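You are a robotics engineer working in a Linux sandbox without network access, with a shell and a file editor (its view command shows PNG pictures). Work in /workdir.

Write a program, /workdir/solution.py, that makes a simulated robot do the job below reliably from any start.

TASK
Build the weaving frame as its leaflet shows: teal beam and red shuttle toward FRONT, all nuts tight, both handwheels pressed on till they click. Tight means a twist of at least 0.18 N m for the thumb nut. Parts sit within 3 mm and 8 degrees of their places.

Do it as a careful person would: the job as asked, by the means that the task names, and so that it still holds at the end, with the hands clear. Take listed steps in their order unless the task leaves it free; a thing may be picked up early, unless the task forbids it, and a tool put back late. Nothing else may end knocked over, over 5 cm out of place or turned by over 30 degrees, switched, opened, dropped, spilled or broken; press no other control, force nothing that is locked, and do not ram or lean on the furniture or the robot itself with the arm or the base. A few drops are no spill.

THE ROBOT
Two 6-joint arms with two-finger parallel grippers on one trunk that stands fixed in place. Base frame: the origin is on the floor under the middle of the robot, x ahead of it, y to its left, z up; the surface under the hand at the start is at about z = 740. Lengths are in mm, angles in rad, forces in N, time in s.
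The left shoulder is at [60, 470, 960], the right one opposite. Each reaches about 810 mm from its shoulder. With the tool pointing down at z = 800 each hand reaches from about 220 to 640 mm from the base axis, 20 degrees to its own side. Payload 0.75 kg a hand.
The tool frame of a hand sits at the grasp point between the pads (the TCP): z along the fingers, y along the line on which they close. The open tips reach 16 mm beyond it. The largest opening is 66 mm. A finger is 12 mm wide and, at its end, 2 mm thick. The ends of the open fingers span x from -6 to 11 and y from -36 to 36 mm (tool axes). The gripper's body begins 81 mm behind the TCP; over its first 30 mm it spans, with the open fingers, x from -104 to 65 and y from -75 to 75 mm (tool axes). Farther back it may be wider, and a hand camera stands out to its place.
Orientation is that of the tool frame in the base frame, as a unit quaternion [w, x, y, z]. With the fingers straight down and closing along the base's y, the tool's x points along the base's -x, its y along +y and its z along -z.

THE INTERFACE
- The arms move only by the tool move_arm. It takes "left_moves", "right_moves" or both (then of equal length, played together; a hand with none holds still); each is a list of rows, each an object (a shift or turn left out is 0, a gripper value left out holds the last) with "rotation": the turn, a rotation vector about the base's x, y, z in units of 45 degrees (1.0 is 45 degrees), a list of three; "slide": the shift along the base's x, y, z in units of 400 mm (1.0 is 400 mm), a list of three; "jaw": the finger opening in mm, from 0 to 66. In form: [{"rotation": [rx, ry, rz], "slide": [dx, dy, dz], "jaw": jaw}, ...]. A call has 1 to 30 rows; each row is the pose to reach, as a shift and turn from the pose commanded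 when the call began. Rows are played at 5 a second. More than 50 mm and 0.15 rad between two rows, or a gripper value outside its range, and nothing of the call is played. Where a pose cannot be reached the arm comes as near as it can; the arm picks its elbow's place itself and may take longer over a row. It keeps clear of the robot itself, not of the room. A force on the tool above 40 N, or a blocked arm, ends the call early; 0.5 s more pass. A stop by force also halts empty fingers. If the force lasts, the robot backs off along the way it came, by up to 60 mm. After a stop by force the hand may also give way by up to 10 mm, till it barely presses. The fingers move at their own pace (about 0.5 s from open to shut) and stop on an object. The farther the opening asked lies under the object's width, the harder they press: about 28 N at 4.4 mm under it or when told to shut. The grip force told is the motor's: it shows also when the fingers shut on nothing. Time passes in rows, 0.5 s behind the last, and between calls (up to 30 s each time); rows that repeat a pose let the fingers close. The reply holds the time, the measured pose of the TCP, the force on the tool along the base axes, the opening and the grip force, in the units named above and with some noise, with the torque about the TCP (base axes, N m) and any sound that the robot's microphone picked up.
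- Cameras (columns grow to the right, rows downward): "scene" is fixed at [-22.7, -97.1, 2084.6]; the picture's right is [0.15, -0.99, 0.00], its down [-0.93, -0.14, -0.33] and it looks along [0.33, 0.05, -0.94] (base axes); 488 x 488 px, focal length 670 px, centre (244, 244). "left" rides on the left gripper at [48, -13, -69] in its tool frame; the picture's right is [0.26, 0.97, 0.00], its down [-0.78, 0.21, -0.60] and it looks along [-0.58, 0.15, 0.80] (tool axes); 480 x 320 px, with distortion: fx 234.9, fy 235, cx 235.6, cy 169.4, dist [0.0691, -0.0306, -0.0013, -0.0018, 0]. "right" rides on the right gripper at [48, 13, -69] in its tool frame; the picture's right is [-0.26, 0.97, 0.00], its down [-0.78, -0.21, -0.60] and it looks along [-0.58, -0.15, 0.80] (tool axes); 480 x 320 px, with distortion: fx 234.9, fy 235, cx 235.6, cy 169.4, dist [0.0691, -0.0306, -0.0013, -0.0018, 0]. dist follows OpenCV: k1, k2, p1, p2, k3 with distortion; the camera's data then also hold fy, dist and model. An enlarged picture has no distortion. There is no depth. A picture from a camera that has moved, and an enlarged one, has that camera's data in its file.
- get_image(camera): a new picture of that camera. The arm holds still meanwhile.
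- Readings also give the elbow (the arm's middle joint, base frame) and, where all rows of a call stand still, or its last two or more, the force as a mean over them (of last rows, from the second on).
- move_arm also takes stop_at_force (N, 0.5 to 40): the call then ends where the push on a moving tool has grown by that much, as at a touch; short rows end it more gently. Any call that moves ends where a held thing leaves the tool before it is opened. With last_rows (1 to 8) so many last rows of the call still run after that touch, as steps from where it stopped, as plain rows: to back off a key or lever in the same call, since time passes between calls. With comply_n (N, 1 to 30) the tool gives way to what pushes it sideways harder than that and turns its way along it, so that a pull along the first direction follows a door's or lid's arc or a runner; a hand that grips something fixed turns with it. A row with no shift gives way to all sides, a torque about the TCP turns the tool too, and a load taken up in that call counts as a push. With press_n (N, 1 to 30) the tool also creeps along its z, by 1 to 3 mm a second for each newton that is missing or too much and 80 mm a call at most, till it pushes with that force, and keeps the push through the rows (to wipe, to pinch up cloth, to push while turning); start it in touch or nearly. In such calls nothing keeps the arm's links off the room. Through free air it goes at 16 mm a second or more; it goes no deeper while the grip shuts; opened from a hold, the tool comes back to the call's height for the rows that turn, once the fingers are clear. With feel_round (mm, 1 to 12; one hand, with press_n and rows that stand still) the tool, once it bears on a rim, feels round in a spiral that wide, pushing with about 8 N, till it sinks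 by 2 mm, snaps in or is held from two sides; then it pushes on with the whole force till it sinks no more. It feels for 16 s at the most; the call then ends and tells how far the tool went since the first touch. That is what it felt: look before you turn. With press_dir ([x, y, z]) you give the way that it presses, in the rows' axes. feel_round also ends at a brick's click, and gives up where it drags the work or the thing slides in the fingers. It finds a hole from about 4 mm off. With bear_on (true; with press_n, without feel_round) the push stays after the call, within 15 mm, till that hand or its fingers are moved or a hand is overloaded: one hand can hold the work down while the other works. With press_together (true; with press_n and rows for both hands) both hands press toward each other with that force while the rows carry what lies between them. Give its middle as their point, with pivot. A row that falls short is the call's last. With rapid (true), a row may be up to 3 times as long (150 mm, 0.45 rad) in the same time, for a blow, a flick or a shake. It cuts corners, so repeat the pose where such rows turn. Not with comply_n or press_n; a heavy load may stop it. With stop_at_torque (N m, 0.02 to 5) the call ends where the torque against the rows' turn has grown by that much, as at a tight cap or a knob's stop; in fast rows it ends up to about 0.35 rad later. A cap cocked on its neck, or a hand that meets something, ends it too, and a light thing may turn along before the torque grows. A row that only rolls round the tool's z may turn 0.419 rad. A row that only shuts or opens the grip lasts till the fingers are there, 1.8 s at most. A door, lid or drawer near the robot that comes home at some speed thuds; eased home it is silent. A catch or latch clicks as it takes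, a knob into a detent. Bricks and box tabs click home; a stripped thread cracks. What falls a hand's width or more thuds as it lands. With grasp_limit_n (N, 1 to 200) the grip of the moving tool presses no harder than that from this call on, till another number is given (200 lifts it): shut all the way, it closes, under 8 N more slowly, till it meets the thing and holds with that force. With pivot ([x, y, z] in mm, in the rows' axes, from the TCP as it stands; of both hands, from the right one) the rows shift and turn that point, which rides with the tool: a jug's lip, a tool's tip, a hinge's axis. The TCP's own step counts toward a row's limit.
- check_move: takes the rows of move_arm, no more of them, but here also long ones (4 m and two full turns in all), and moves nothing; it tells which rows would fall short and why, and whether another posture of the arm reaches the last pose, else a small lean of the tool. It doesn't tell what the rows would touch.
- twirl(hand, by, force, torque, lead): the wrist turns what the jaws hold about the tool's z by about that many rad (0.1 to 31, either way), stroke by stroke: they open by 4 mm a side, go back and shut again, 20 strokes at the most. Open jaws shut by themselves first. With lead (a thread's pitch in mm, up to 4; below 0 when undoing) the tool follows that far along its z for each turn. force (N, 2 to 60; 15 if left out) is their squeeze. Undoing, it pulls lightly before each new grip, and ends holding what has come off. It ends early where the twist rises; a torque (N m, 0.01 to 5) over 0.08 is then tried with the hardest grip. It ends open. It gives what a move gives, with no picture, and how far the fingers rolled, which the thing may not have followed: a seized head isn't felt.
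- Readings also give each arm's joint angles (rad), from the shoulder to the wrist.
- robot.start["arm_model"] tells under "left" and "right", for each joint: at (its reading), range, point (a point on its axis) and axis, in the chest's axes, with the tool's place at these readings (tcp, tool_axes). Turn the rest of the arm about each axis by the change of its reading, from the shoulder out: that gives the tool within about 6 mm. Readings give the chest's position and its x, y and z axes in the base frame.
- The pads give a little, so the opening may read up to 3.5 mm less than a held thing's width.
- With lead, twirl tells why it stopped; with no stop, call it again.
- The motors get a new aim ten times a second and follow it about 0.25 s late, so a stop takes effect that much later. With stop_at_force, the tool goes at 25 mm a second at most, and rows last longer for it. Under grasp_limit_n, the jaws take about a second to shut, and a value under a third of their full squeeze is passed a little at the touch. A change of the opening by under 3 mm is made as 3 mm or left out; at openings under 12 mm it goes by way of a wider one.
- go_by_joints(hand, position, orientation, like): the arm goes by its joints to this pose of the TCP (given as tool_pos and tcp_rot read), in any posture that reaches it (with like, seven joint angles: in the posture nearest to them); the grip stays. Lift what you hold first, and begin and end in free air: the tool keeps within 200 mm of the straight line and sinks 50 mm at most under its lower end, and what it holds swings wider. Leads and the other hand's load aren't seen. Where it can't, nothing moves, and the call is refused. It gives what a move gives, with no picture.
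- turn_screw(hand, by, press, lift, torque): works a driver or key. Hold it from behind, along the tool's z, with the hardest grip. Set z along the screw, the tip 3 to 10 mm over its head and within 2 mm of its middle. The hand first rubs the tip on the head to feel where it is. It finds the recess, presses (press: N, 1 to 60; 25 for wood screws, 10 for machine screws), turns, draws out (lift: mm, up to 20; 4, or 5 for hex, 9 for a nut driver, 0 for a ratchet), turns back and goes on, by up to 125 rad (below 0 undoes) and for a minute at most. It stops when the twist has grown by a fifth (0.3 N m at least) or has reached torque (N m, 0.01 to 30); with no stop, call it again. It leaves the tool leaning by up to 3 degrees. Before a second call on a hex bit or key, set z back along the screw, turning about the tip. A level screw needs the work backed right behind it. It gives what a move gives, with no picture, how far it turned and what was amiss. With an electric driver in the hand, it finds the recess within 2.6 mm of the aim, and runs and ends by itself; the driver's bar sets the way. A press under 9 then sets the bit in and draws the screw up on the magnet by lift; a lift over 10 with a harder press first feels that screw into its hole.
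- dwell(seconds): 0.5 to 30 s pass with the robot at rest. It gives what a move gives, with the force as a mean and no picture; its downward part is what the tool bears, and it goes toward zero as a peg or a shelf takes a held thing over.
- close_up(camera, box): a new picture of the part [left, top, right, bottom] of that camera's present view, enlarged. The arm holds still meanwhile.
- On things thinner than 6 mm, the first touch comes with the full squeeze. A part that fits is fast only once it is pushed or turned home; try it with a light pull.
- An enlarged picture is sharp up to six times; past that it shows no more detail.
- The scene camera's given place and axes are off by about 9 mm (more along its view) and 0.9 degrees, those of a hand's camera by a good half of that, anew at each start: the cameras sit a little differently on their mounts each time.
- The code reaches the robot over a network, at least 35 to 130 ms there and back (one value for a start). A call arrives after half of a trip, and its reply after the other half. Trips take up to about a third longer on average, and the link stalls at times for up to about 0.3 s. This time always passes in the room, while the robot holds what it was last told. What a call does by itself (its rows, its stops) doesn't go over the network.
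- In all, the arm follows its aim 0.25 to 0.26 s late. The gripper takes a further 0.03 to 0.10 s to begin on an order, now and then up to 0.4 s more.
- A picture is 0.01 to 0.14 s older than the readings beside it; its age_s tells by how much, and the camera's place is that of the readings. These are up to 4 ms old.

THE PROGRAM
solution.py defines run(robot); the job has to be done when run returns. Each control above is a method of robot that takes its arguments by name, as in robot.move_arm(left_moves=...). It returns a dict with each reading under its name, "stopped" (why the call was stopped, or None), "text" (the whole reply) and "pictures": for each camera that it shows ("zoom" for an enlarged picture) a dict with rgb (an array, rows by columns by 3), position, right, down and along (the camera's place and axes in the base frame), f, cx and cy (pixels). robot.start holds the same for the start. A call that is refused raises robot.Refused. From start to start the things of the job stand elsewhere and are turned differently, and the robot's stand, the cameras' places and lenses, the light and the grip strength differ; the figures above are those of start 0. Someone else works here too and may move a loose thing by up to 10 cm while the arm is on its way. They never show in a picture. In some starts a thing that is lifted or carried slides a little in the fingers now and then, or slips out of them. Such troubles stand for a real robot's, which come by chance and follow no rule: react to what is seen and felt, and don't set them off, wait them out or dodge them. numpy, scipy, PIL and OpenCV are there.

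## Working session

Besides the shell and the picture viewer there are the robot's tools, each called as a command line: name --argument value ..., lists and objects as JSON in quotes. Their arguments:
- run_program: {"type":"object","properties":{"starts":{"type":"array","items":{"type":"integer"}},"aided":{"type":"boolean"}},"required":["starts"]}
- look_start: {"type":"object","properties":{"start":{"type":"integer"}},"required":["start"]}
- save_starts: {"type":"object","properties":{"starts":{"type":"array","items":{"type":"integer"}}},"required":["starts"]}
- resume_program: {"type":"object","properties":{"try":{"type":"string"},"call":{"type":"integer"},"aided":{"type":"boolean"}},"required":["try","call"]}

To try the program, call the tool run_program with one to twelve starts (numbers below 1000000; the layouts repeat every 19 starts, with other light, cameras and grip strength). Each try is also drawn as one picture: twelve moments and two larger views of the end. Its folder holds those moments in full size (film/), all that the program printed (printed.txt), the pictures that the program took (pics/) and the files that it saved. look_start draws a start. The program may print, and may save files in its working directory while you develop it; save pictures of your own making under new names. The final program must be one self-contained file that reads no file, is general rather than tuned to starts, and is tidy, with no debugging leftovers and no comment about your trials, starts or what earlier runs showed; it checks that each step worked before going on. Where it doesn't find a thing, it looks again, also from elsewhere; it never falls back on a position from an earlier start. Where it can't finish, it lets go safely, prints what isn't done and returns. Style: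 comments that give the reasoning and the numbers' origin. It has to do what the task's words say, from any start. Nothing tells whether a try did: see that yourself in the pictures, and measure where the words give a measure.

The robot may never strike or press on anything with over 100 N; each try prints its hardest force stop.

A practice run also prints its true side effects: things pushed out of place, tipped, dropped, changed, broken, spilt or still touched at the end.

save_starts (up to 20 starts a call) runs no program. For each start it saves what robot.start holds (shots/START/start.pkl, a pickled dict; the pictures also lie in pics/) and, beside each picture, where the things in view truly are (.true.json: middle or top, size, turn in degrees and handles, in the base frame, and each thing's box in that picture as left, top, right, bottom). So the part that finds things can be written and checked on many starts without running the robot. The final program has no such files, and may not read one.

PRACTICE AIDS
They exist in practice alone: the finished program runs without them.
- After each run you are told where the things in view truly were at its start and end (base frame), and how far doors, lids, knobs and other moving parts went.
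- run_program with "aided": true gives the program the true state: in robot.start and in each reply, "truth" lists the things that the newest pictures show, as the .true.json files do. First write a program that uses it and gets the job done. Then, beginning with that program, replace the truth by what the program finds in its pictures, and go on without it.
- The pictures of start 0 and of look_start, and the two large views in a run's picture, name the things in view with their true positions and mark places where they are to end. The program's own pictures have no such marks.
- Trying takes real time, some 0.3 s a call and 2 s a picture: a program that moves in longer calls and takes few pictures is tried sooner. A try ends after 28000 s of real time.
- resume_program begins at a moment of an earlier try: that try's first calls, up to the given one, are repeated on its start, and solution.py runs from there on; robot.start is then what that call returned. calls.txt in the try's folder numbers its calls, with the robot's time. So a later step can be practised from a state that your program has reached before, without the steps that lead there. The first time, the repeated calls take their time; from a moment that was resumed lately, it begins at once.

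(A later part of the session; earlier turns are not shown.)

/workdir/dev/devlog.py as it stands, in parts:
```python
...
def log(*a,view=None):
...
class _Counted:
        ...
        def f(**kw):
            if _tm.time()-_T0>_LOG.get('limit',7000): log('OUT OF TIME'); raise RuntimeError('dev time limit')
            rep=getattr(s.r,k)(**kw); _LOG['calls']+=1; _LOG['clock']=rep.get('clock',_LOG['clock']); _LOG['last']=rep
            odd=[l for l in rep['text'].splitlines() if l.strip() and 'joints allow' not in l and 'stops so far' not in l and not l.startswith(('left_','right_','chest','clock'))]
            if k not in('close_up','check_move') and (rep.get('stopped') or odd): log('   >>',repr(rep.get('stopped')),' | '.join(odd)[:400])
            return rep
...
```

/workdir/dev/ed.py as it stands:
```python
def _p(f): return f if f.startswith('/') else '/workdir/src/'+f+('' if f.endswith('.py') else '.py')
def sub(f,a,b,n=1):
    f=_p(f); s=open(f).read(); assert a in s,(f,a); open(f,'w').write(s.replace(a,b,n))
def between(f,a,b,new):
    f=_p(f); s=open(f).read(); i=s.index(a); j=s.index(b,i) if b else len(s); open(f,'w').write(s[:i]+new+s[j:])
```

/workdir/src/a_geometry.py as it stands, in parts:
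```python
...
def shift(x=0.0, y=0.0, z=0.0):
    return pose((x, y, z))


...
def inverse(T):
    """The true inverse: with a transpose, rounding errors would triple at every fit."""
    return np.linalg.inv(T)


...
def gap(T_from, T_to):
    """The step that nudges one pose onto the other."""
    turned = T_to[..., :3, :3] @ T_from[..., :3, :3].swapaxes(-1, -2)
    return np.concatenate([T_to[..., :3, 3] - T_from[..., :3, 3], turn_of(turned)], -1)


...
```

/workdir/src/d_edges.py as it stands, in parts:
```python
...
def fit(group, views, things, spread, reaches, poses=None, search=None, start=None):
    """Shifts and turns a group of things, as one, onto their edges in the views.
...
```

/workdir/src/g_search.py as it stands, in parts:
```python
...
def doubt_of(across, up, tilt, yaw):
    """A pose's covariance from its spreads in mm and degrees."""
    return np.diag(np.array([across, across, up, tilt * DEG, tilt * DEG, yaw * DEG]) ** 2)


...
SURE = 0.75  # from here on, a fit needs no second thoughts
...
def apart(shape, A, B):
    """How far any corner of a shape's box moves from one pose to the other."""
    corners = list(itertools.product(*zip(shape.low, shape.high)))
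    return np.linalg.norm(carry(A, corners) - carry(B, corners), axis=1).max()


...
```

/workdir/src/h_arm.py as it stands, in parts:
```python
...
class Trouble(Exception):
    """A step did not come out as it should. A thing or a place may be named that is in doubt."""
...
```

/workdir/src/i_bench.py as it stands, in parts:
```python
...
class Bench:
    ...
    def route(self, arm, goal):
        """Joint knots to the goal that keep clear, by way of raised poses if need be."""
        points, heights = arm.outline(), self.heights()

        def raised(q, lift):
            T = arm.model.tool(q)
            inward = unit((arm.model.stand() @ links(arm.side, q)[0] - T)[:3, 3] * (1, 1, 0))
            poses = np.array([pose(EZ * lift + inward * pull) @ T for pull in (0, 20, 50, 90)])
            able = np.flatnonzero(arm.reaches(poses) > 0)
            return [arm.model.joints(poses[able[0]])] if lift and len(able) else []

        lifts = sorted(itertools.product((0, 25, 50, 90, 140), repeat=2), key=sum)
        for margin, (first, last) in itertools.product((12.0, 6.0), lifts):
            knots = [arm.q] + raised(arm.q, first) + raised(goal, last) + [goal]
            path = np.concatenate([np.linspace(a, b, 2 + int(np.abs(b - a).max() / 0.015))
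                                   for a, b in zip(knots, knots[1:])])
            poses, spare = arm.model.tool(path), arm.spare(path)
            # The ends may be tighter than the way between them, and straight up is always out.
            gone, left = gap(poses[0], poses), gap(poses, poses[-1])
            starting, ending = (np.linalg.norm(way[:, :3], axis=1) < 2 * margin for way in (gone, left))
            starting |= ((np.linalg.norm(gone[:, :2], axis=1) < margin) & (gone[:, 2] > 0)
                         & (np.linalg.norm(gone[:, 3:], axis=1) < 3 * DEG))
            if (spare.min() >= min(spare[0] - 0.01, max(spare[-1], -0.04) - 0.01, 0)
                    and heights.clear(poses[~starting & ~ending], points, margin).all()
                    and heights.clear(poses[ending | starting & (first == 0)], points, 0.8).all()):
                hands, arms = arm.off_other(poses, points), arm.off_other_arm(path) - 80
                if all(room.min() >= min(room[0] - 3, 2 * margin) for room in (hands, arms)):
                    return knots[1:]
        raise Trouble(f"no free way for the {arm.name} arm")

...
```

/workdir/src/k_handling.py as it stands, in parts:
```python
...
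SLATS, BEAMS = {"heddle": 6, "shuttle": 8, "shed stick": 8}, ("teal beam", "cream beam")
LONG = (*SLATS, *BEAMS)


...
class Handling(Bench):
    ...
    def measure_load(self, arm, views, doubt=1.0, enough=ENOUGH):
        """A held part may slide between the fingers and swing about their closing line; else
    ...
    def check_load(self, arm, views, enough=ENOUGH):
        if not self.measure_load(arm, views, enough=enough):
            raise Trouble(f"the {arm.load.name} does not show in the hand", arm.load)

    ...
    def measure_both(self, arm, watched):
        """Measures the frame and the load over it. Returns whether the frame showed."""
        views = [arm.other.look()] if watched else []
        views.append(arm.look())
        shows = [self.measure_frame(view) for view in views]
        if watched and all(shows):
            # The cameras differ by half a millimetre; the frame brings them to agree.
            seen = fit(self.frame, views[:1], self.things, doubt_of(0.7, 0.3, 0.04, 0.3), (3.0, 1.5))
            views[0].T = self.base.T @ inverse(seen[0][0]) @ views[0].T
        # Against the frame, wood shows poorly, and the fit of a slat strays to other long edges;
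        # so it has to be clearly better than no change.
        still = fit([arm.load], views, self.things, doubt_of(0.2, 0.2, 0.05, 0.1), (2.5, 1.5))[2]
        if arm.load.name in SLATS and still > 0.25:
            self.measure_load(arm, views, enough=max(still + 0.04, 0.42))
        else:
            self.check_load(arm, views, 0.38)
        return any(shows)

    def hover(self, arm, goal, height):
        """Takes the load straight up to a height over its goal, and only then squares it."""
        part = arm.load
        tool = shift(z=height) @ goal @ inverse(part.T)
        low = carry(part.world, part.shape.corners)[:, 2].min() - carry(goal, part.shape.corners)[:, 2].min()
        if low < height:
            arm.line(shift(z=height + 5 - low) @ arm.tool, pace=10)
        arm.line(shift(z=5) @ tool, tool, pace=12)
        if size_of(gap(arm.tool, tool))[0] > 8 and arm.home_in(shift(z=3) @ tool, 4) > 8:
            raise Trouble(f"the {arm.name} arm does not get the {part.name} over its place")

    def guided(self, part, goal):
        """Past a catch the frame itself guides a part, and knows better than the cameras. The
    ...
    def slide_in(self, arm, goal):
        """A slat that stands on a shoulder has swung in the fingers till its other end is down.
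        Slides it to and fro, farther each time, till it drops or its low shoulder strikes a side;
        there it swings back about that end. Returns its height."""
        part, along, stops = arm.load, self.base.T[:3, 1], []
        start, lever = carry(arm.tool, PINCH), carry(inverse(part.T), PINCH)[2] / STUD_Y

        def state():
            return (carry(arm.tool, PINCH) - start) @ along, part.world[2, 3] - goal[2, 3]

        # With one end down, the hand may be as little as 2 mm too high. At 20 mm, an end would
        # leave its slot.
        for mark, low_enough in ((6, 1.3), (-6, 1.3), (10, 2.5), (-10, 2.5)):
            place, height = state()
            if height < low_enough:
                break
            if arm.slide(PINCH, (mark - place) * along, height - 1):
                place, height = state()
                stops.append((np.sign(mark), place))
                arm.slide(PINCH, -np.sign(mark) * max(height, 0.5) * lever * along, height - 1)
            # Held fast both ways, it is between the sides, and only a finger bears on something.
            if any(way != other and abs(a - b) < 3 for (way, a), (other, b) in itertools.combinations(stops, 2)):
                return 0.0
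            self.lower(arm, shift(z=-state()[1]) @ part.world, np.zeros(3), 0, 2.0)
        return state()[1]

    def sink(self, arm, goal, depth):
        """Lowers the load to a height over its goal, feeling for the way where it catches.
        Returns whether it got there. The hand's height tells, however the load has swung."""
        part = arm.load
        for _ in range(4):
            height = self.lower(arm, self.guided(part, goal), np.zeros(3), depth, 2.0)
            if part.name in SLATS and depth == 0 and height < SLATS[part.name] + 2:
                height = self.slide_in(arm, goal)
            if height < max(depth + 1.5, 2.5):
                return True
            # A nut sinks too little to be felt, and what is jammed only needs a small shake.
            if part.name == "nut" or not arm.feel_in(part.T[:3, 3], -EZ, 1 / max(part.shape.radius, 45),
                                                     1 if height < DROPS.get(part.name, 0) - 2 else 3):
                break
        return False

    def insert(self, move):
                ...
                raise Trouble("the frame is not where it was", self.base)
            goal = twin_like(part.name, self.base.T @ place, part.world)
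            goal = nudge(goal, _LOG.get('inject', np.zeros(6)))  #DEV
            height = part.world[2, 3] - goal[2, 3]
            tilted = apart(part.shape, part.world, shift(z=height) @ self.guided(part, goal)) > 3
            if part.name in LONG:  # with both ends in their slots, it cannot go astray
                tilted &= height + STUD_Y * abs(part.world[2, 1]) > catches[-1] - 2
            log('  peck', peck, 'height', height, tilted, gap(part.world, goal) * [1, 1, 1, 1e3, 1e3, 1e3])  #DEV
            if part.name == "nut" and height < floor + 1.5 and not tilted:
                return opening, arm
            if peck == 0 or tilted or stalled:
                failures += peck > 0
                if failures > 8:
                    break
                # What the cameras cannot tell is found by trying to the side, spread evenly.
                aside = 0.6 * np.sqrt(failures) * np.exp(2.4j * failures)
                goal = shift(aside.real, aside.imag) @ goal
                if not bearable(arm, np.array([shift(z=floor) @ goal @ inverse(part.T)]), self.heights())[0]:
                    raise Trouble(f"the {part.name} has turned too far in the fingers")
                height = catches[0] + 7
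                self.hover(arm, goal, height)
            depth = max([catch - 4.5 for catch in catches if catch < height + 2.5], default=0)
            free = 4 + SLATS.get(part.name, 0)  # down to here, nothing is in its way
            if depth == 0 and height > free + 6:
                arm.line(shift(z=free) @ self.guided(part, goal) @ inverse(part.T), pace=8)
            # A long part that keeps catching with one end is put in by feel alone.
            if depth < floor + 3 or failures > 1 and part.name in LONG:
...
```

```bash
cd /workdir/dev; grep -n "^SURE\|^ENOUGH\|SURE, ENOUGH\|ENOUGH, SURE" ../src/*.py; cat > /tmp/x.py <<'E'
from ed import *
sub('k_handling','''        # With one end down, the hand may be as little as 2 mm too high. At 20 mm, an end would
        # leave its slot.
        for mark, low_enough in ((6, 1.3), (-6, 1.3), (10, 2.5), (-10, 2.5)):
            place, height = state()
            if height < low_enough:
                break
''','''        for mark in (6, -8, 9, -10):  # 20 mm off its seat, an end would leave its slot
            place, height = state()
            if height < SLAT_DOWN:
                break
''')
sub('k_handling','''LONG = (*SLATS, *BEAMS)
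''','''SLAT_DOWN = 1.4  # with only one end down, the hand may be as little as 2 mm too high
LONG = (*SLATS, *BEAMS)
''')
sub('k_handling','''                height = self.slide_in(arm, goal)
''','''                return self.slide_in(arm, goal) < SLAT_DOWN
''')
sub('k_handling','''            if part.name == "nut" and height < floor + 1.5 and not tilted:
                return opening, arm
''','''            if part.name == "nut" and height < floor + 1.5 and not tilted:
                return opening, arm
            if part.name in SLATS and apart(part.shape, part.world, goal) < 2.5:
                return opening, arm.other if watched else arm
''')
sub('k_handling','''            self.measure_load(arm, views, enough=max(still + 0.04, 0.42))
        else:
            self.check_load(arm, views, 0.38)
        return any(shows)
''','''            self.measure_load(arm, views, enough=max(still + 0.04, 0.42))
        else:
            self.check_load(arm, views, 0.38)
        if arm.load.name in SLATS and watched and still < SURE:
            self.find_ends(arm, views)
        return any(shows)

    def find_ends(self, arm, views):
        """A slat's long edges agree even if it has slid along them; its ends add 0.1 at the most."""
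        part = arm.load
        fits = [fit([part], views, self.things, doubt_of(2, 1, 1, 0.5), (6.0, 3.0, 1.5),
                    [part.world @ shift(y=off)]) for off in (0, -5, 5, -10, 10)]
        poses, _, merit = max(fits, key=lambda result: result[2])
        log('  ends', [round(f[2], 2) for f in fits], gap(part.world, poses[0]) * [1, 1, 1, 1e3, 1e3, 1e3])  #DEV
        if merit > max(fits[0][2] + 0.06, 0.62):
            part.T = inverse(arm.tool) @ poses[0]
''')
sub('k_handling','''raise Trouble(f"the {part.name} has turned too far in the fingers")''','''raise Trouble(f"the {part.name} has turned too far in the fingers", part)''')
sub('i_bench','''raise Trouble(f"no free way for the {arm.name} arm")''','''raise Trouble(f"no free way for the {arm.name} arm", arm.load)''')
E
PYTHONPATH=. python /tmp/x.py; cd ..; cat src/l_fastening.py; cat src/a_geometry.py | sed -n 1,90p
```

```text
../src/g_search.py:157:ENOUGH = 0.5  # the agreement from which a part counts as seen; wrong poses reach about 0.4
../src/g_search.py:158:SURE = 0.75  # from here on, a fit needs no second thoughts

# ======================================================================================
# Tightening the nuts and pressing the wheels on.
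# ======================================================================================

STROKE = 2.7  # the last joint rolls so far to either side
PITCH = 1.0  # a nut was seen to sink 0.86 mm in a stroke of 5.4 rad
# N m beyond the joints' friction: a third over the 0.18 asked for. The fingers slip over the
# nut's flats at about 0.45, which bounds the twist.
TIGHT = 0.24
# Where a hand can hold the frame down against a push on the rear wheel, in the base's frame,
# and at what cost; from the far side's top there is less leverage against tipping.
HOLD_DOWN = [((30, 15, BOARD), 0.0), ((30, 35, BOARD), 0.1), ((15.5, STUD_Y, SIDE_TOP), 0.5)]
LEANING = np.array([spin(EZ, azimuth * DEG) @ spin(EY, lean * DEG) @ spin(EZ, roll * DEG) @ DOWN
                    for lean in (0, 15, 30, 45, 55) for roll in range(0, 360, 30)
                    for azimuth in range(0, 360, 20 if lean else 360)])
HOLD = 24.0  # N; with the push that it takes up, it stays well under the robot's stop at 40
TIPS = PINCH + 3 * EZ
SHUT_HAND = np.r_[BODY_SKIN, finger_points(0)]


def touches(arm, spots, way, within, heights, alone=True):
    """The cheapest pose with the shut fingertips 8 mm short of one of these (point, cost)
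    spots, pointing within so many degrees of the way to press. Returns cost and pose."""
    turns = LEANING[LEANING[:, :3, 2] @ way > np.cos(within * DEG)] @ pose(-TIPS)
    tools = np.concatenate([pose(point - 8 * way) @ turns for point, _ in spots])
    cost = strain(arm, tools) + np.repeat([price for _, price in spots], len(turns))
    able = np.isfinite(cost)
    able[able] = heights.clear(tools[able], SHUT_HAND, 3.5) & heights.clear(tools[able], BODY_SKIN, 12.0)
    if not alone:
        # The other hand has yet to come 25 mm nearer.
        apart = np.minimum(*[arm.off_other(backed_off(tools[able], off), SHUT_HAND) for off in (0, HOVER)])
        apart = np.minimum(apart, arm.off_other_arm(arm.model.joints(tools[able])) - 75)
        cost[able] += np.where(apart > 35, np.clip(1 - apart / 80, 0, 1), np.inf)
    cost[~able] = np.inf
    return cost.min(), tools[cost.argmin()]


def softness(offset):
    """How far the waist's spring lets a hand give way, in mm for each N of a push along the
    base's y. offset: from the shoulder to the hand in the base's axes, as x + iy."""
    return np.abs(offset.real) * np.abs(offset) / STIFFNESS[0] / 1000


def clicked(arm):
    """Whether the last thing heard was a wheel going home, not one coming off."""
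    return arm.heard[-1:] in (["snap"], ["click"])


class Fastening(Handling):
    def __init__(self, robot):
        super().__init__(robot)
        # The robot takes an arm for blocked once its aim leads by some 90 mm, and most wheels
        # go home at 18 N. That limits how soft an arm may be toward a wheel's seat.
        self.softest = 4.3

    def stroke(self, arm):
        """Turns the nut that is between the fingers. Returns whether the twist ended it."""
        at = inverse(NUT_TWIRL)[:3, 3]
        aims, start = [], arm.q
        for angle in np.linspace(0, STROKE - arm.rolled, int((STROKE - arm.rolled) / 0.14) + 2)[1:]:
            # The nut is 3 mm off the last joint's axis; the wrist leans to make up for that.
            q = start - arm.side * angle * np.eye(6)[5]
            tools = arm.model.tool(np.r_[[start, q], q + 1e-5 * np.eye(6)[3:5]])
            spots = (tools @ pose(at))[:, :2, 3]
            q[3:5] += np.linalg.solve((spots[2:] - spots[1]).T / 1e-5, spots[0] - spots[1])
            aims.append(arm.aim + q - start)
        return "torque" in (arm.play(aims, stop_at_torque=TIGHT)["stopped"] or "")

    def start_nut(self, arm, seat):
        """The first stroke, with the nut still in the hand."""
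        nut = arm.load
        if arm.tool[2, 2] < -np.cos(4 * DEG):
            self.stroke(arm)
        self.release(arm, 40)
        self.put_in(nut, seat)

    def tighten(self, seat):
        """Runs a nut down its stud, stroke by stroke, and tightens it."""
        nut = seat.part
        tools = nut.T @ GRASPS["nut"].twins @ NUT_TWIRL
        arm = min(self.arms, key=lambda arm: np.linalg.norm(arm.tool[:3, 3] - tools[0, :3, 3])
                  + 1e3 * (arm.reaches(tools).max() < 0))
        if np.linalg.norm(arm.tool[:3, 3] - tools[0, :3, 3]) > 12:
            tool = tools[strain(arm, tools).argmin()]
            self.travel(arm, arm.model.joints(backed_off(tool, HOVER)), 40)
            self.measure_frame(arm.look())
            self.reach_for(arm, nut, inverse(nut.T) @ tool)
        stops = 0
        for _ in range(16):
            arm.roll(-STROKE - arm.rolled)
            height = self.nut_height(arm, seat)
            goal = twin_like("nut", nut.T, arm.tool @ inverse(NUT_TWIRL)) @ NUT_TWIRL
            if size_of(gap(arm.tool, goal))[1] > 2.5:
                arm.line(shift(z=1.5) @ goal, pace=8)
            for _ in range(5):
                miss = carry(goal, PINCH) - carry(arm.tool, PINCH)
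                if np.linalg.norm(miss * (1, 1, 0.5)) < 1:
                    break
                arm.steer(goal, PINCH, rise=miss[2] > 2)
            arm.grip(0)
            if abs(arm.opening - 25) > 3:
                raise Trouble(f"the fingers shut to {arm.opening} mm on the nut", nut)
            stops = stops + 1 if self.stroke(arm) else 0
            log('  stroke', height, arm.rolled, stops, arm.torque[2], arm.force, arm.opening)  #DEV
            arm.grip(40)
            nut.T = shift(z=-np.clip(height, 0, PITCH * STROKE / np.pi)) @ nut.T
            # Gleaming brass may look too near; then it is enough that it will not turn again.
            if stops > 1 and arm.rolled < 1 - STROKE or stops and self.nut_height(arm, seat) < 1.5:
                nut.T, seat.done = self.base.T @ seat.T, True
                return self.let_go(arm, 40)
        raise Trouble("a nut does not come tight", nut)

    def nut_height(self, arm, seat):
        """Measures how far a nut stands above its seat."""
        view, nut = arm.look(), seat.part
        self.measure_frame(view)
        shows = self.measure([nut], [view], doubt_of(1, 1.5, 0.3, 0.3), 4)
        off = (inverse(self.base.T @ seat.T) @ nut.T)[:3, 3]
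        if not shows or np.linalg.norm(off[:2]) > 5:
            raise Trouble("a nut is not on its stud", nut)
        nut.T = pose(nut.T[:3, 3])
        return off[2]

    def hold_spots(self, seat):
        return [(carry(self.base.T, np.array(point) * (np.sign(seat.T[0, 3]), 1, 1)), cost)
                for point, cost in HOLD_DOWN]

    def softness(self, arm, seat):
        return softness(complex(*(seat.T[:3, 3] - carry(inverse(self.base.T), arm.shoulder))[:2]))

    def hindrance(self, arm, seat):
        """What a seat costs an arm beyond its own reach: its failures with the frame standing as
        it does, and for a wheel its softness, the room before the stub and the other hand's help."""
        failures = sum(balk[:2] == (arm, seat) and apart(self.base.shape, balk[2], self.base.T) < 15
                       for balk in self.balks)
        cost = 0.7 * failures if failures < 3 else np.inf
        if seat.name != "wheel":
            return cost
        if self.softness(arm, seat) > self.softest:
            return np.inf
        cost += 0.5 * max(self.softness(arm, seat) - 3, 0)
        heights = self.heights([part for part in self.loose if part.name == "wheel" and self.at_seat(part, seat)])
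        if not heights.clear(np.array([self.base.T @ shift(y=-APPROACH) @ seat.T]), SKINS["wheel"], 3.5)[0]:
            return np.inf
        return cost + touches(arm.other, self.hold_spots(seat), -EZ, 35, heights)[0]

    def hold_down(self, arm, seat):
        """The frame slides at 9 N and a wheel takes up to 25, so one hand bears down on it."""
        cost, tool = touches(arm, self.hold_spots(seat), -EZ, 35, self.heights(), alone=False)
        if not np.isfinite(cost):
            raise Trouble(f"the {arm.name} hand has no room to hold the frame")
        arm.grip(0)
        self.travel(arm, arm.model.joints(backed_off(tool, HOVER)), alone=False)
        arm.line(tool, shift(z=-8) @ tool, pace=10)
        arm.jog(arm.q + slack(arm.q)[0] + arm.leads(TIPS, -HOLD * EZ) - arm.aim, 6)
        log('  holding', arm.force, gap(tool, arm.tool) * [1, 1, 1, 1e3, 1e3, 1e3])  #DEV

    def shove(self, arm, goal):
        """Pushes the wheel toward the frame, harder each time, till it clicks. It is rocked, so
        that it does not jam, and the hand that holds the frame takes up half of the push.
        Returns whether the robot let it finish."""
        wheel, other, way = arm.load, arm.other, self.base.T[:3, 1]
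        time, holding, last = np.arange(1, 17)[:, None] / 16, other.aim, 0.0
        rocking = np.sin(np.pi * time) * (np.sin(4 * np.pi * time) * self.base.T[:3, 0]
                                          + np.cos(4 * np.pi * time) * EZ)
        for force in (12, 18, 23, 27, 30, 1):
            short = gap(wheel.world, goal)[:3] @ way
            if force > 1 and (clicked(arm) or short < -6):  # beyond its seat, the frame is sliding
                continue
            anchor = pose(wheel.world[:3, 3] + way * max(short, 0), goal[:3, :3])
            poses = np.array([nudge(anchor, np.r_[0, 0, 0, 0.035 * (force > 1) * rock]) for rock in rocking])
            path = arm.model.joints(inverse(arm.bias) @ poses @ inverse(wheel.T))
            forces = (last + (force - last) * np.minimum(2.5 * time, 1)) * way
            last = force
            stopped = arm.play(arm.aims(path, np.zeros(6))[0] + arm.leads(wheel.T[:3, 3], forces),
                               others=holding + other.leads(TIPS, -0.45 * forces))["stopped"]
            log('  shoved', force, arm.heard, arm.force, other.force, gap(goal, wheel.world) * [1, 1, 1, 1e3, 1e3, 1e3])  #DEV
            if stopped:
                arm.ease()
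                other.ease()
                return False
        return True

    def push_on(self, move):
        """Pushes the wheel that is in the hand on its stub."""
        arm, wheel, seat = move.arm, move.part, move.seat
        goal, opening = self.best_twin(arm, self.base.T @ seat.T, -APPROACH * self.base.T[:3, 1])

        def short_by(distance):
            return twin_like("wheel", self.base.T @ shift(y=-distance) @ seat.T, goal)

        def off():
            return (inverse(self.base.T @ seat.T) @ wheel.world)[:3, 3]

        if not self.at_seat(wheel, seat):
            self.travel(arm, arm.model.joints(short_by(APPROACH) @ inverse(wheel.T)))
        self.hold_down(arm.other, seat)
        for _ in range(4):
            arm.home_in(pose(self.base.T[:3, 1] * (-22 - off()[1])) @ arm.tool, 4)
            view, arm.heard = arm.look(), []
            self.check_load(arm, [view])
            if not self.measure_frame(view):
                log('  frame unseen')  #DEV
            arm.home_in(short_by(16.5) @ inverse(wheel.T), 2, 2)
            for _ in range(9):
                if off()[1] > -10.5:
                    break
                # It is led on only while in line; the shoulder cannot do better than 1.5 mm.
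                onward, level = 2.5 * (np.hypot(off()[0], off()[2] / 2) < 1), off()[2] * (abs(off()[2]) < 1.5)
                arm.steer(shift(z=level) @ short_by(-off()[1] - onward) @ inverse(wheel.T),
                          wheel.T[:3, 3], rise=True)
            log('  touched', off(), arm.force)  #DEV
            arm.feel_in(wheel.T[:3, 3], self.base.T[:3, 1])
            if off()[1] > -9 and not self.shove(arm, short_by(0)):
                self.softest = max(0.85 * self.softness(arm, seat), 2.6)
                break
            log('  pushed', arm.heard, off(), arm.force)  #DEV
            if clicked(arm) or off()[1] > 6:
                break
        if not clicked(arm):
            arm.home_in(pose(self.base.T[:3, 1] * -30) @ arm.tool, 4)
            raise Trouble("the wheel does not click on its stub")
        self.let_go(arm, opening + 6)
        if clicked(arm):
            self.put_in(wheel, seat)
        arm.other.ease()
        arm.other.home_in(shift(z=HOVER + 15) @ arm.other.tool, 6)
        if not seat.done:
            raise Trouble("the wheel came off again", wheel)
        self.confirm(arm, wheel, seat)
import collections
import itertools
import re

import cv2
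import numpy as np
from scipy.spatial.transform import Rotation

# ======================================================================================
# Poses. Lengths are in mm; angles are in rad unless a name or comment says degrees.
# ======================================================================================

DEG = np.pi / 180
EX, EY, EZ = np.eye(3)


def turn(vector):
    """Rotation matrix of a rotation vector."""
    return cv2.Rodrigues(np.array(vector, float))[0]


def turn_of(matrix):
    """Rotation vector of a rotation matrix or a pose, or of each in a row of them."""
    return Rotation.from_matrix(matrix[..., :3, :3]).as_rotvec()


def pose(position=(0, 0, 0), rotation=None):
    T = np.eye(4)
    T[:3, 3] = position
    if rotation is not None:
        T[:3, :3] = rotation
    return T


def shift(x=0.0, y=0.0, z=0.0):
    return pose((x, y, z))


def spin(axis, angle):
    return pose(rotation=turn(np.asarray(axis) * angle))


def flat(x, y, z, yaw):
    return shift(x, y, z) @ spin(EZ, yaw)


def inverse(T):
    """The true inverse: with a transpose, rounding errors would triple at every fit."""
    return np.linalg.inv(T)


def carry(T, points):
    return np.asarray(points, float) @ T[:3, :3].T + T[:3, 3]


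def yaw_of(T):
    return np.arctan2(T[1, 0] - T[0, 1], T[0, 0] + T[1, 1])


def wrap(angle):
    return (angle + np.pi) % (2 * np.pi) - np.pi


def unit(v):
    return v / np.maximum(np.linalg.norm(v, axis=-1, keepdims=True), 1e-12)


def nudge(T, step):
    """T shifted by step[:3] and turned about its own origin by step[3:] (outer axes)."""
    return pose(T[:3, 3] + step[:3], turn(step[3:]) @ T[:3, :3])


def gap(T_from, T_to):
    """The step that nudges one pose onto the other."""
    turned = T_to[..., :3, :3] @ T_from[..., :3, :3].swapaxes(-1, -2)
    return np.concatenate([T_to[..., :3, 3] - T_from[..., :3, 3], turn_of(turned)], -1)


def size_of(step):
    """A step's length in mm and its turn in degrees."""
    return np.linalg.norm(step[:3]), np.linalg.norm(step[3:]) / DEG
```

```bash
cd /workdir; ls; cat mk.sh; wc -l src/*.py; ls runs 2>/dev/null | tail -5
```

```text
__pycache__
dev
mk.sh
mont.py
pics
runs
shots
solution.py
src
start0
#!/bin/bash
# development build: sources + log helper + an experiment
cd /workdir; cat src/*.py dev/devlog.py $@ > solution.py
    82 src/a_geometry.py
    97 src/b_solids.py
   100 src/b_things.py
   124 src/c_kinematics.py
   293 src/d_edges.py
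   233 src/e_locate.py
    96 src/f_room.py
   216 src/g_search.py
   348 src/h_arm.py
   268 src/i_bench.py
   267 src/j_grasps.py
   493 src/k_handling.py
   231 src/l_fastening.py
   307 src/m_dragging.py
   266 src/n_job.py
  3421 total
062_start99
063_start88
063_start89
063_start92
063_start95
```

```bash
cd /workdir; ./mk.sh; python -m py_compile solution.py && echo ok; cat src/a_geometry.py src/b_solids.py src/b_things.py src/c_kinematics.py
```

```text
ok
import collections
import itertools
import re

import cv2
import numpy as np
from scipy.spatial.transform import Rotation

# ======================================================================================
# Poses. Lengths are in mm; angles are in rad unless a name or comment says degrees.
# ======================================================================================

DEG = np.pi / 180
EX, EY, EZ = np.eye(3)


def turn(vector):
    """Rotation matrix of a rotation vector."""
    return cv2.Rodrigues(np.array(vector, float))[0]


def turn_of(matrix):
    """Rotation vector of a rotation matrix or a pose, or of each in a row of them."""
    return Rotation.from_matrix(matrix[..., :3, :3]).as_rotvec()


def pose(position=(0, 0, 0), rotation=None):
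    T = np.eye(4)
    T[:3, 3] = position
    if rotation is not None:
        T[:3, :3] = rotation
    return T


def shift(x=0.0, y=0.0, z=0.0):
    return pose((x, y, z))


def spin(axis, angle):
    return pose(rotation=turn(np.asarray(axis) * angle))


def flat(x, y, z, yaw):
    return shift(x, y, z) @ spin(EZ, yaw)


def inverse(T):
    """The true inverse: with a transpose, rounding errors would triple at every fit."""
    return np.linalg.inv(T)


def carry(T, points):
    return np.asarray(points, float) @ T[:3, :3].T + T[:3, 3]


def yaw_of(T):
    return np.arctan2(T[1, 0] - T[0, 1], T[0, 0] + T[1, 1])


def wrap(angle):
    return (angle + np.pi) % (2 * np.pi) - np.pi


def unit(v):
    return v / np.maximum(np.linalg.norm(v, axis=-1, keepdims=True), 1e-12)


def nudge(T, step):
    """T shifted by step[:3] and turned about its own origin by step[3:] (outer axes)."""
    return pose(T[:3, 3] + step[:3], turn(step[3:]) @ T[:3, :3])


def gap(T_from, T_to):
    """The step that nudges one pose onto the other."""
    turned = T_to[..., :3, :3] @ T_from[..., :3, :3].swapaxes(-1, -2)
    return np.concatenate([T_to[..., :3, 3] - T_from[..., :3, 3], turn_of(turned)], -1)


def size_of(step):
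    """A step's length in mm and its turn in degrees."""
    return np.linalg.norm(step[:3]), np.linalg.norm(step[3:]) / DEG


# ======================================================================================
# Shapes. Every thing is a set of convex solids, which serve to predict the edges in a
# picture, to tell what hides what, and to keep the hands clear.
# ======================================================================================

# Colours of upward faces, read from pictures whose colour cast was taken out on the mat.
COLOURS = {
    "mat": (92, 117, 148), "wood": (212, 180, 130), "board": (204, 161, 111),
    "walnut": (152, 112, 84), "brass": (175, 139, 62), "teal": (73, 158, 161),
    "cream": (235, 235, 218), "red": (147, 55, 57), "black": (66, 65, 63),
    "hole": (44, 34, 27), "steel": (200, 200, 200), "label": (98, 158, 158),
    "mirror": (125, 110, 90), "table": (204, 176, 130), "finger": (50, 48, 45),
    "tongue": (152, 112, 84),
}
MATERIALS = list(COLOURS)
PALETTE = np.array(list(COLOURS.values()), float)


class Solid:
    """A convex solid lofted through rings that have the same number of corners."""

    def __init__(self, rings, material):
        rings = np.array(rings, float)
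        count, n = rings.shape[:2]
        self.material = MATERIALS.index(material)
        self.corners = rings.reshape(-1, 3)
        faces = [list(range(n)), [(count - 1) * n + i for i in range(n)]]
        for r, i in itertools.product(range(count - 1), range(n)):
            j = (i + 1) % n
            faces.append([r * n + i, r * n + j, (r + 1) * n + j, (r + 1) * n + i])
        middle = self.corners.mean(0)
        normals, shared = [], {}
        for k, face in enumerate(faces):
            p = self.corners[face] - self.corners[face].mean(0)
            normal = unit(np.cross(p, np.roll(p, -1, 0)).sum(0))
            normals.append(normal * np.sign(normal @ (self.corners[face].mean(0) - middle)))
            for a, b in zip(face, face[1:] + face[:1]):
                shared.setdefault((min(a, b), max(a, b)), []).append(k)
        self.normals = np.array(normals)
        self.offsets = (self.corners @ self.normals.T).max(0)
        self.ends = self.corners[np.array(list(shared))]
        self.sides = self.normals[np.array(list(shared.values()))]


def box(x, y, z, material):
    """A box between the limits given for each axis."""
    ring = [(x[0], y[0]), (x[1], y[0]), (x[1], y[1]), (x[0], y[1])]
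    return Solid([[(a, b, c) for a, b in ring] for c in z], material)


def lathe(axis, profile, material, at=(0, 0, 0), n=24):
    """A round solid along a local axis; the profile lists (place on the axis, radius)."""
    angles = (np.arange(n) + 0.5) * 2 * np.pi / n
    # The corners stand out as far as the facets fall short of the circle.
    circle = np.stack([np.cos(angles), np.sin(angles)], 1) * 2 / (1 + np.cos(np.pi / n))
    rings = [np.roll(np.c_[np.full(n, s), circle * r], axis, 1) + at for s, r in profile]
    return Solid(rings, material)


def both(half):
    return (-half, half)


class Shape:
    def __init__(self, solids):
        self.solids = solids
        self.ends = np.concatenate([s.ends for s in solids])
        self.sides = np.concatenate([s.sides for s in solids])
        self.owner = np.concatenate([np.full(len(s.ends), k) for k, s in enumerate(solids)])
        # Facets that meet at under 35 degrees stand for a round surface: no crease shows.
        self.round = (self.sides[:, 0] * self.sides[:, 1]).sum(1) > np.cos(35 * DEG)
        self.corners = np.concatenate([s.corners for s in solids])
        self.low, self.high = self.corners.min(0), self.corners.max(0)
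        self.middle = (self.low + self.high) / 2
        self.radius = np.linalg.norm(self.corners - self.middle, axis=1).max()
        self.centres = np.array([s.corners.mean(0) for s in solids])
        self.radii = np.array([np.linalg.norm(s.corners - c, axis=1).max()
                               for s, c in zip(solids, self.centres)])


class Thing:
    """A shape with a pose: in the room, or in the tool frame of the arm that holds it."""

    def __init__(self, name, shape, T=None, holder=None):
        self.name, self.shape, self.T, self.holder = name, shape, T, holder
        self.seat = None  # its place in the frame, once it is there
        self.grasp = None  # the number of the grasp by which it was last taken

    @property
    def world(self):
        return self.T if self.holder is None else self.holder.tool @ self.T

    @property
    def middle(self):
        return carry(self.world, self.shape.middle)


# The kit's sizes were measured in close pictures. The mat's frame has its origin in the
# middle of the mat's top, with x away from the robot; the base's x points away from FRONT.
TABLE_Z, MAT_HALF, GRID_HALF = -9.0, np.array([169.0, 359.2]), np.array([160, 350])
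BOARD, SIDE_HEIGHT, CAP_HEIGHT, NUT_HEIGHT, STUD_TOP = 16.0, 45.0, 12.0, 17.0, 82.0
STUD_X, STUD_Y = 95.0, 70.0
BEAM_X, STICK_X = 66.0, 30.0
SLOTS = [(0.0, 4.5, 17.0), (STICK_X, 3.5, 33.0), (BEAM_X, 6.5, 25.0)]  # x, half width, floor


def base_shape():
    def ring(inset, z):
        return [(a * (115 - inset), b * (86 - inset), z)
                for a, b in ((-1, -1), (1, -1), (1, 1), (-1, 1))]

    solids = [Solid([ring(0, 0), ring(0, BOARD - 1.2), ring(0.3, BOARD - 0.5), ring(1, BOARD)],
                    "board"), box((-108.8, -95), both(25), (BOARD, BOARD + 0.1), "label")]
    for x, y in itertools.product(both(STUD_X), both(STUD_Y)):
        solids += [lathe(2, [(BOARD, 2.9), (69, 2.9)], "mirror", (x, y, 0), 12),
                   lathe(2, [(69, 3), (STUD_TOP - 1, 3), (STUD_TOP, 2.1)], "steel", (x, y, 0), 12)]
    return Shape(solids)


def side_shape():
    limits = sorted([(x * s + w * t, floor if t < 0 else SIDE_HEIGHT)
                     for x, w, floor in SLOTS for s in {1, 1 - 2 * (x > 0)} for t in (-1, 1)])
    limits = [(-110, SIDE_HEIGHT)] + limits + [(110, 0)]
    solids = [box(both(110), both(10), (0, SLOTS[0][2]), "wood")]
    solids += [box((a, b), both(10), (SLOTS[0][2], top), "wood")
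               for (a, top), (b, _) in zip(limits, limits[1:]) if top > SLOTS[0][2]]
    return Shape(solids + [bore(x, SIDE_HEIGHT) for x in both(STUD_X)])


def bore(x, height):
    """A hole shows as a dark disc on both faces."""
    return lathe(2, [(-0.03, 3.6), (height + 0.03, 3.6)], "hole", (x, 0, 0), 12)


def beam_shape(colour):
    return Shape([lathe(1, [(-50, 14.6), (50, 14.6)], colour),
                  lathe(1, [(-59, 14), (59, 14)], "wood"),
                  lathe(1, [(-93.5, 6), (81, 6)], "wood")])


def slat_shape(half, height, drop, material, *more):
    """The heddle and the sticks rest on their ends; the middle hangs between the sides."""
    return Shape([box(both(half), both(80), (0, height), material),
                  box(both(half), both(59), (-drop, 0), material), *more])


def cradle_solids(x, y):
    return [box((x + a, x + b), (y + c, y + d), (0, top), "wood") for a, b, c, d, top in (
        (-26, 26, 9, 15, 12), (-26, 26, -15, -9, 12), (20.6, 26, -9, 9, 12), (-26, -20.6, -9, 9, 12),
        (-20.6, 20.6, -9, 9, 3))]


def mat_shape():
    """The mat with the holders that are fixed on it."""
    solids = [box(both(MAT_HALF[0]), both(MAT_HALF[1]), (TABLE_Z, 0), "mat"),
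              box((-65, 155), (277, 283), (0, 8), "wood"),
              box((-65, 155), (324, 338), (0, 8), "wood")]
    solids += cradle_solids(-134, -150) + cradle_solids(-134, -220)
    solids += [box((-92, 167), (y - 7, y + 7), (0, 24), "wood") for y in (-177, -315)]
    return Shape(solids)


SHAPES = {
    "base": base_shape(),
    "side": side_shape(),
    "teal beam": beam_shape("teal"),
    "cream beam": beam_shape("cream"),
    "cap": Shape([box((-13, 43), both(10), (0, CAP_HEIGHT), "walnut"),
                  box((23.5, 34.5), both(9), (-6, 0), "tongue"), bore(0, CAP_HEIGHT)]),
    "nut": Shape([lathe(2, [(4, 12.75), (15.8, 12.75)], "mirror"),
                  lathe(2, [(4.1, 11.8), (NUT_HEIGHT, 11.8)], "brass"),
                  lathe(2, [(0, 8), (4, 8)], "mirror", n=12),
                  lathe(2, [(-0.03, 3.2), (1, 3.2)], "hole", n=12)]),
    "wheel": Shape([lathe(1, [(-8, 18.4), (-6.5, 19.75), (6.5, 19.75), (8, 18.4)], "black", n=32),
                    lathe(1, [(0, 6.5), (8.03, 6.5)], "hole"),
                    lathe(1, [(-8.1, 8), (0, 8)], "brass")]),
    "heddle": slat_shape(4, 76, 6, "wood", box(both(4.02), both(60), (8, 64), "mirror")),
    "shed stick": slat_shape(3, 23.5, 8, "walnut"),
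    "shuttle": slat_shape(3, 23.5, 8, "wood", box(both(5.2), both(52.5), (-1, 18), "red")),
    "mat": mat_shape(),
    "table": Shape([box((-205, 420), (-420, 560), (-40, TABLE_Z), "table")]),
}

# The fingers, measured in the hands' own pictures: x along the tip, y outward from the
# gripping face, z along the tool. Their faces toe in by 0.1 rad, so they hold by the tips.
FINGER_TIP = 16.0
FINGER = [[(-1.56, 0, FINGER_TIP), (8.41, 0, FINGER_TIP), (8.41, 1.88, FINGER_TIP),
           (-1.56, 1.88, FINGER_TIP)],
          [(-17.85, 4.55, -30), (17.57, 4.55, -30), (17.57, 22.3, -30), (-17.85, 22.3, -30)]]
KNUCKLE = [FINGER[1], [(-25, 6, -45), (29.5, 6, -45), (29.5, 29, -45), (-25, 29, -45)],
           [(-25, 6, -56), (29.5, 6, -56), (29.5, 29, -56), (-25, 29, -56)]]


def fingers_shape(opening):
    return Shape([Solid((np.array(rings) + (0, opening / 2, 0)) * (1, side, 1), "finger")
                  for rings in (FINGER, KNUCKLE) for side in (-1, 1)])

# ======================================================================================
# The arms' geometry, from robot.start["arm_model"] and the cameras' data.
# ======================================================================================

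SHOULDER = np.array([60.0, 470.0, 960.0])  # the left one; the right is its mirror image
UPPER_ARM, FOREARM, HAND = np.array([60.0, 0.0, 300.0]), 300.0, 199.8
LOWEST = np.array([-3.054, -1.815, 0.035, -3.054, -1.83, -3.054])
HIGHEST = np.array([3.054, 1.2217, 3.107, 3.054, 2.2, 3.054])
CAMERA_AT = np.array([47.8, -13.0, -69.3])  # left camera in its tool frame
CAMERA_AXES = np.array([[0.2563, 0.9666, 0], [-0.7753, 0.2055, -0.5972], [-0.5772, 0.153, 0.8021]])


def hinge(axis, angles):
    """Turns about the y (1) or z (2) axis, one matrix for each angle."""
    a, b = (axis + 1) % 3, (axis + 2) % 3
    T = np.tile(np.eye(4), np.shape(angles) + (1, 1))
    T[..., a, a] = T[..., b, b] = np.cos(angles)
    T[..., b, a], T[..., a, b] = np.sin(angles), -np.sin(angles)
    return T


def links(side, q):
    """Shoulder, elbow, wrist and tool poses in the robot's frame; side is 1 for left."""
    shoulder = pose(SHOULDER * (1, side, 1)) @ hinge(2, -side * q[..., 0]) @ hinge(1, q[..., 1])
    elbow = shoulder @ pose(UPPER_ARM) @ hinge(1, q[..., 2])
    wrist = elbow @ shift(z=FOREARM) @ hinge(2, -side * q[..., 3]) @ hinge(1, q[..., 4])
    return shoulder, elbow, wrist, wrist @ hinge(2, -side * q[..., 5]) @ shift(z=HAND)


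def joints_for(side, T):
    """Joint angles, elbow up, for tool poses in the robot's frame. A pose that is too far
    away gives a nearly straight arm."""
    w = T[..., :3, 3] - T[..., :3, 2] * HAND - SHOULDER * (1, side, 1)
    heading, out = np.arctan2(w[..., 1], w[..., 0]), np.hypot(w[..., 0], w[..., 1])
    upper, crank = np.linalg.norm(UPPER_ARM), np.arctan2(UPPER_ARM[0], UPPER_ARM[2])
    cosine = ((w ** 2).sum(-1) - upper ** 2 - FOREARM ** 2) / (2 * upper * FOREARM)
    bend = np.arccos(np.clip(cosine, -1, 0.99))
    lift = (np.arctan2(out, w[..., 2]) - crank
            - np.arctan2(FOREARM * np.sin(bend), upper + FOREARM * np.cos(bend)))
    M = hinge(1, -lift - bend - crank) @ hinge(2, -heading) @ T
    return np.stack([-side * heading, lift, bend + crank,
                     -side * np.arctan2(M[..., 1, 2], M[..., 0, 2]),
                     np.arccos(np.clip(M[..., 2, 2], -1, 1)),
                     -side * np.arctan2(M[..., 2, 1], -M[..., 2, 0])], -1)


def nominal_mount(side):
    axes = CAMERA_AXES * (1, side, 1) * np.array([[side], [1], [1]])
    return pose(CAMERA_AT * (1, side, 1), Rotation.from_matrix(axes.T).as_matrix())


class Calibration:
    """Where an arm's tool truly is, in the mat's frame, for given joint readings.

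    Unknown are a zero error for each joint, the sag of three joints under the arm's
    weight, the robot's place by the mat and the camera's seat on the gripper. They are
    fitted anew to all camera poses that have been measured on the mat's grid."""

    SPREAD = np.r_[[0.04] * 6, [0.01] * 3, 30, 30, 4, 0.004, 0.004, 0.04, [0.4] * 3, [0.004] * 3]

    def __init__(self, side, stand):
        self.side, self.first_stand, self.first_mount = side, stand, nominal_mount(side)
        self.values = np.zeros(len(self.SPREAD))
        self.doubt = np.diag(self.SPREAD ** 2)
        self.readings, self.poses, self.weights = [], [], []

    def stand(self, values=None):
        values = self.values if values is None else values
        return nudge(self.first_stand, values[9:15])

    def mount(self, values=None):
        values = self.values if values is None else values
        return nudge(self.first_mount, values[15:])

    def error(self, q, values=None):
        values = self.values if values is None else values
        upper = np.sin(q[..., 1] + 0.2)
        fore = np.sin(q[..., 1] + q[..., 2])
        hand = np.sin(q[..., 1] + q[..., 2] + q[..., 4])
        error = np.zeros(q.shape) + values[:6]
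        error[..., 1] += values[6] * (upper + fore / 2 - 1.2)
        error[..., 2] += values[7] * (fore + hand / 4 - 1.0)
        error[..., 4] += values[8] * hand
        return error

    def tool(self, q, values=None):
        return self.stand(values) @ links(self.side, q + self.error(q, values))[3]

    def camera(self, q, values=None):
        return self.tool(q, values) @ self.mount(values)

    def joints(self, T):
        """The readings at which the tool truly has these poses."""
        true = joints_for(self.side, inverse(self.stand()) @ T)
        return true - self.error(true - self.error(true))

    def slopes(self, q):
        camera = self.camera(q)
        return np.stack([gap(camera, self.camera(q, self.values + step)) / 1e-5
                         for step in np.eye(len(self.values)) * 1e-5], -1)

    def camera_doubt(self, q):
        slopes = self.slopes(q)
        return slopes @ self.doubt @ slopes.T + MODEL_DOUBT

    def learn(self, q, camera, doubt):
        self.readings.append(q)
        self.poses.append(camera)
        self.weights.append(np.linalg.inv(doubt + MODEL_DOUBT))
        q, poses, weights = (np.array(v) for v in (self.readings, self.poses, self.weights))
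        for round_ in range(3):
            miss, slopes = gap(self.camera(q), poses), self.slopes(q)
            # After the first round, poses that disagree with the rest lose their say.
            odd = np.einsum("ni,nij,nj->n", miss, weights, miss) * (round_ > 0)
            weighted = (weights / (1 + odd / 40)[:, None, None]) @ slopes
            information = np.einsum("nia,nib->ab", weighted, slopes) + np.diag(self.SPREAD ** -2)
            push = np.einsum("nia,ni->a", weighted, miss) - self.values / self.SPREAD ** 2
            self.doubt = np.linalg.inv(information)
            self.values = self.values + self.doubt @ push


# What the fitted model leaves over: 0.3 mm and 0.1 degrees.
MODEL_DOUBT = np.diag([0.3 ** 2] * 3 + [0.0015 ** 2] * 3)
```

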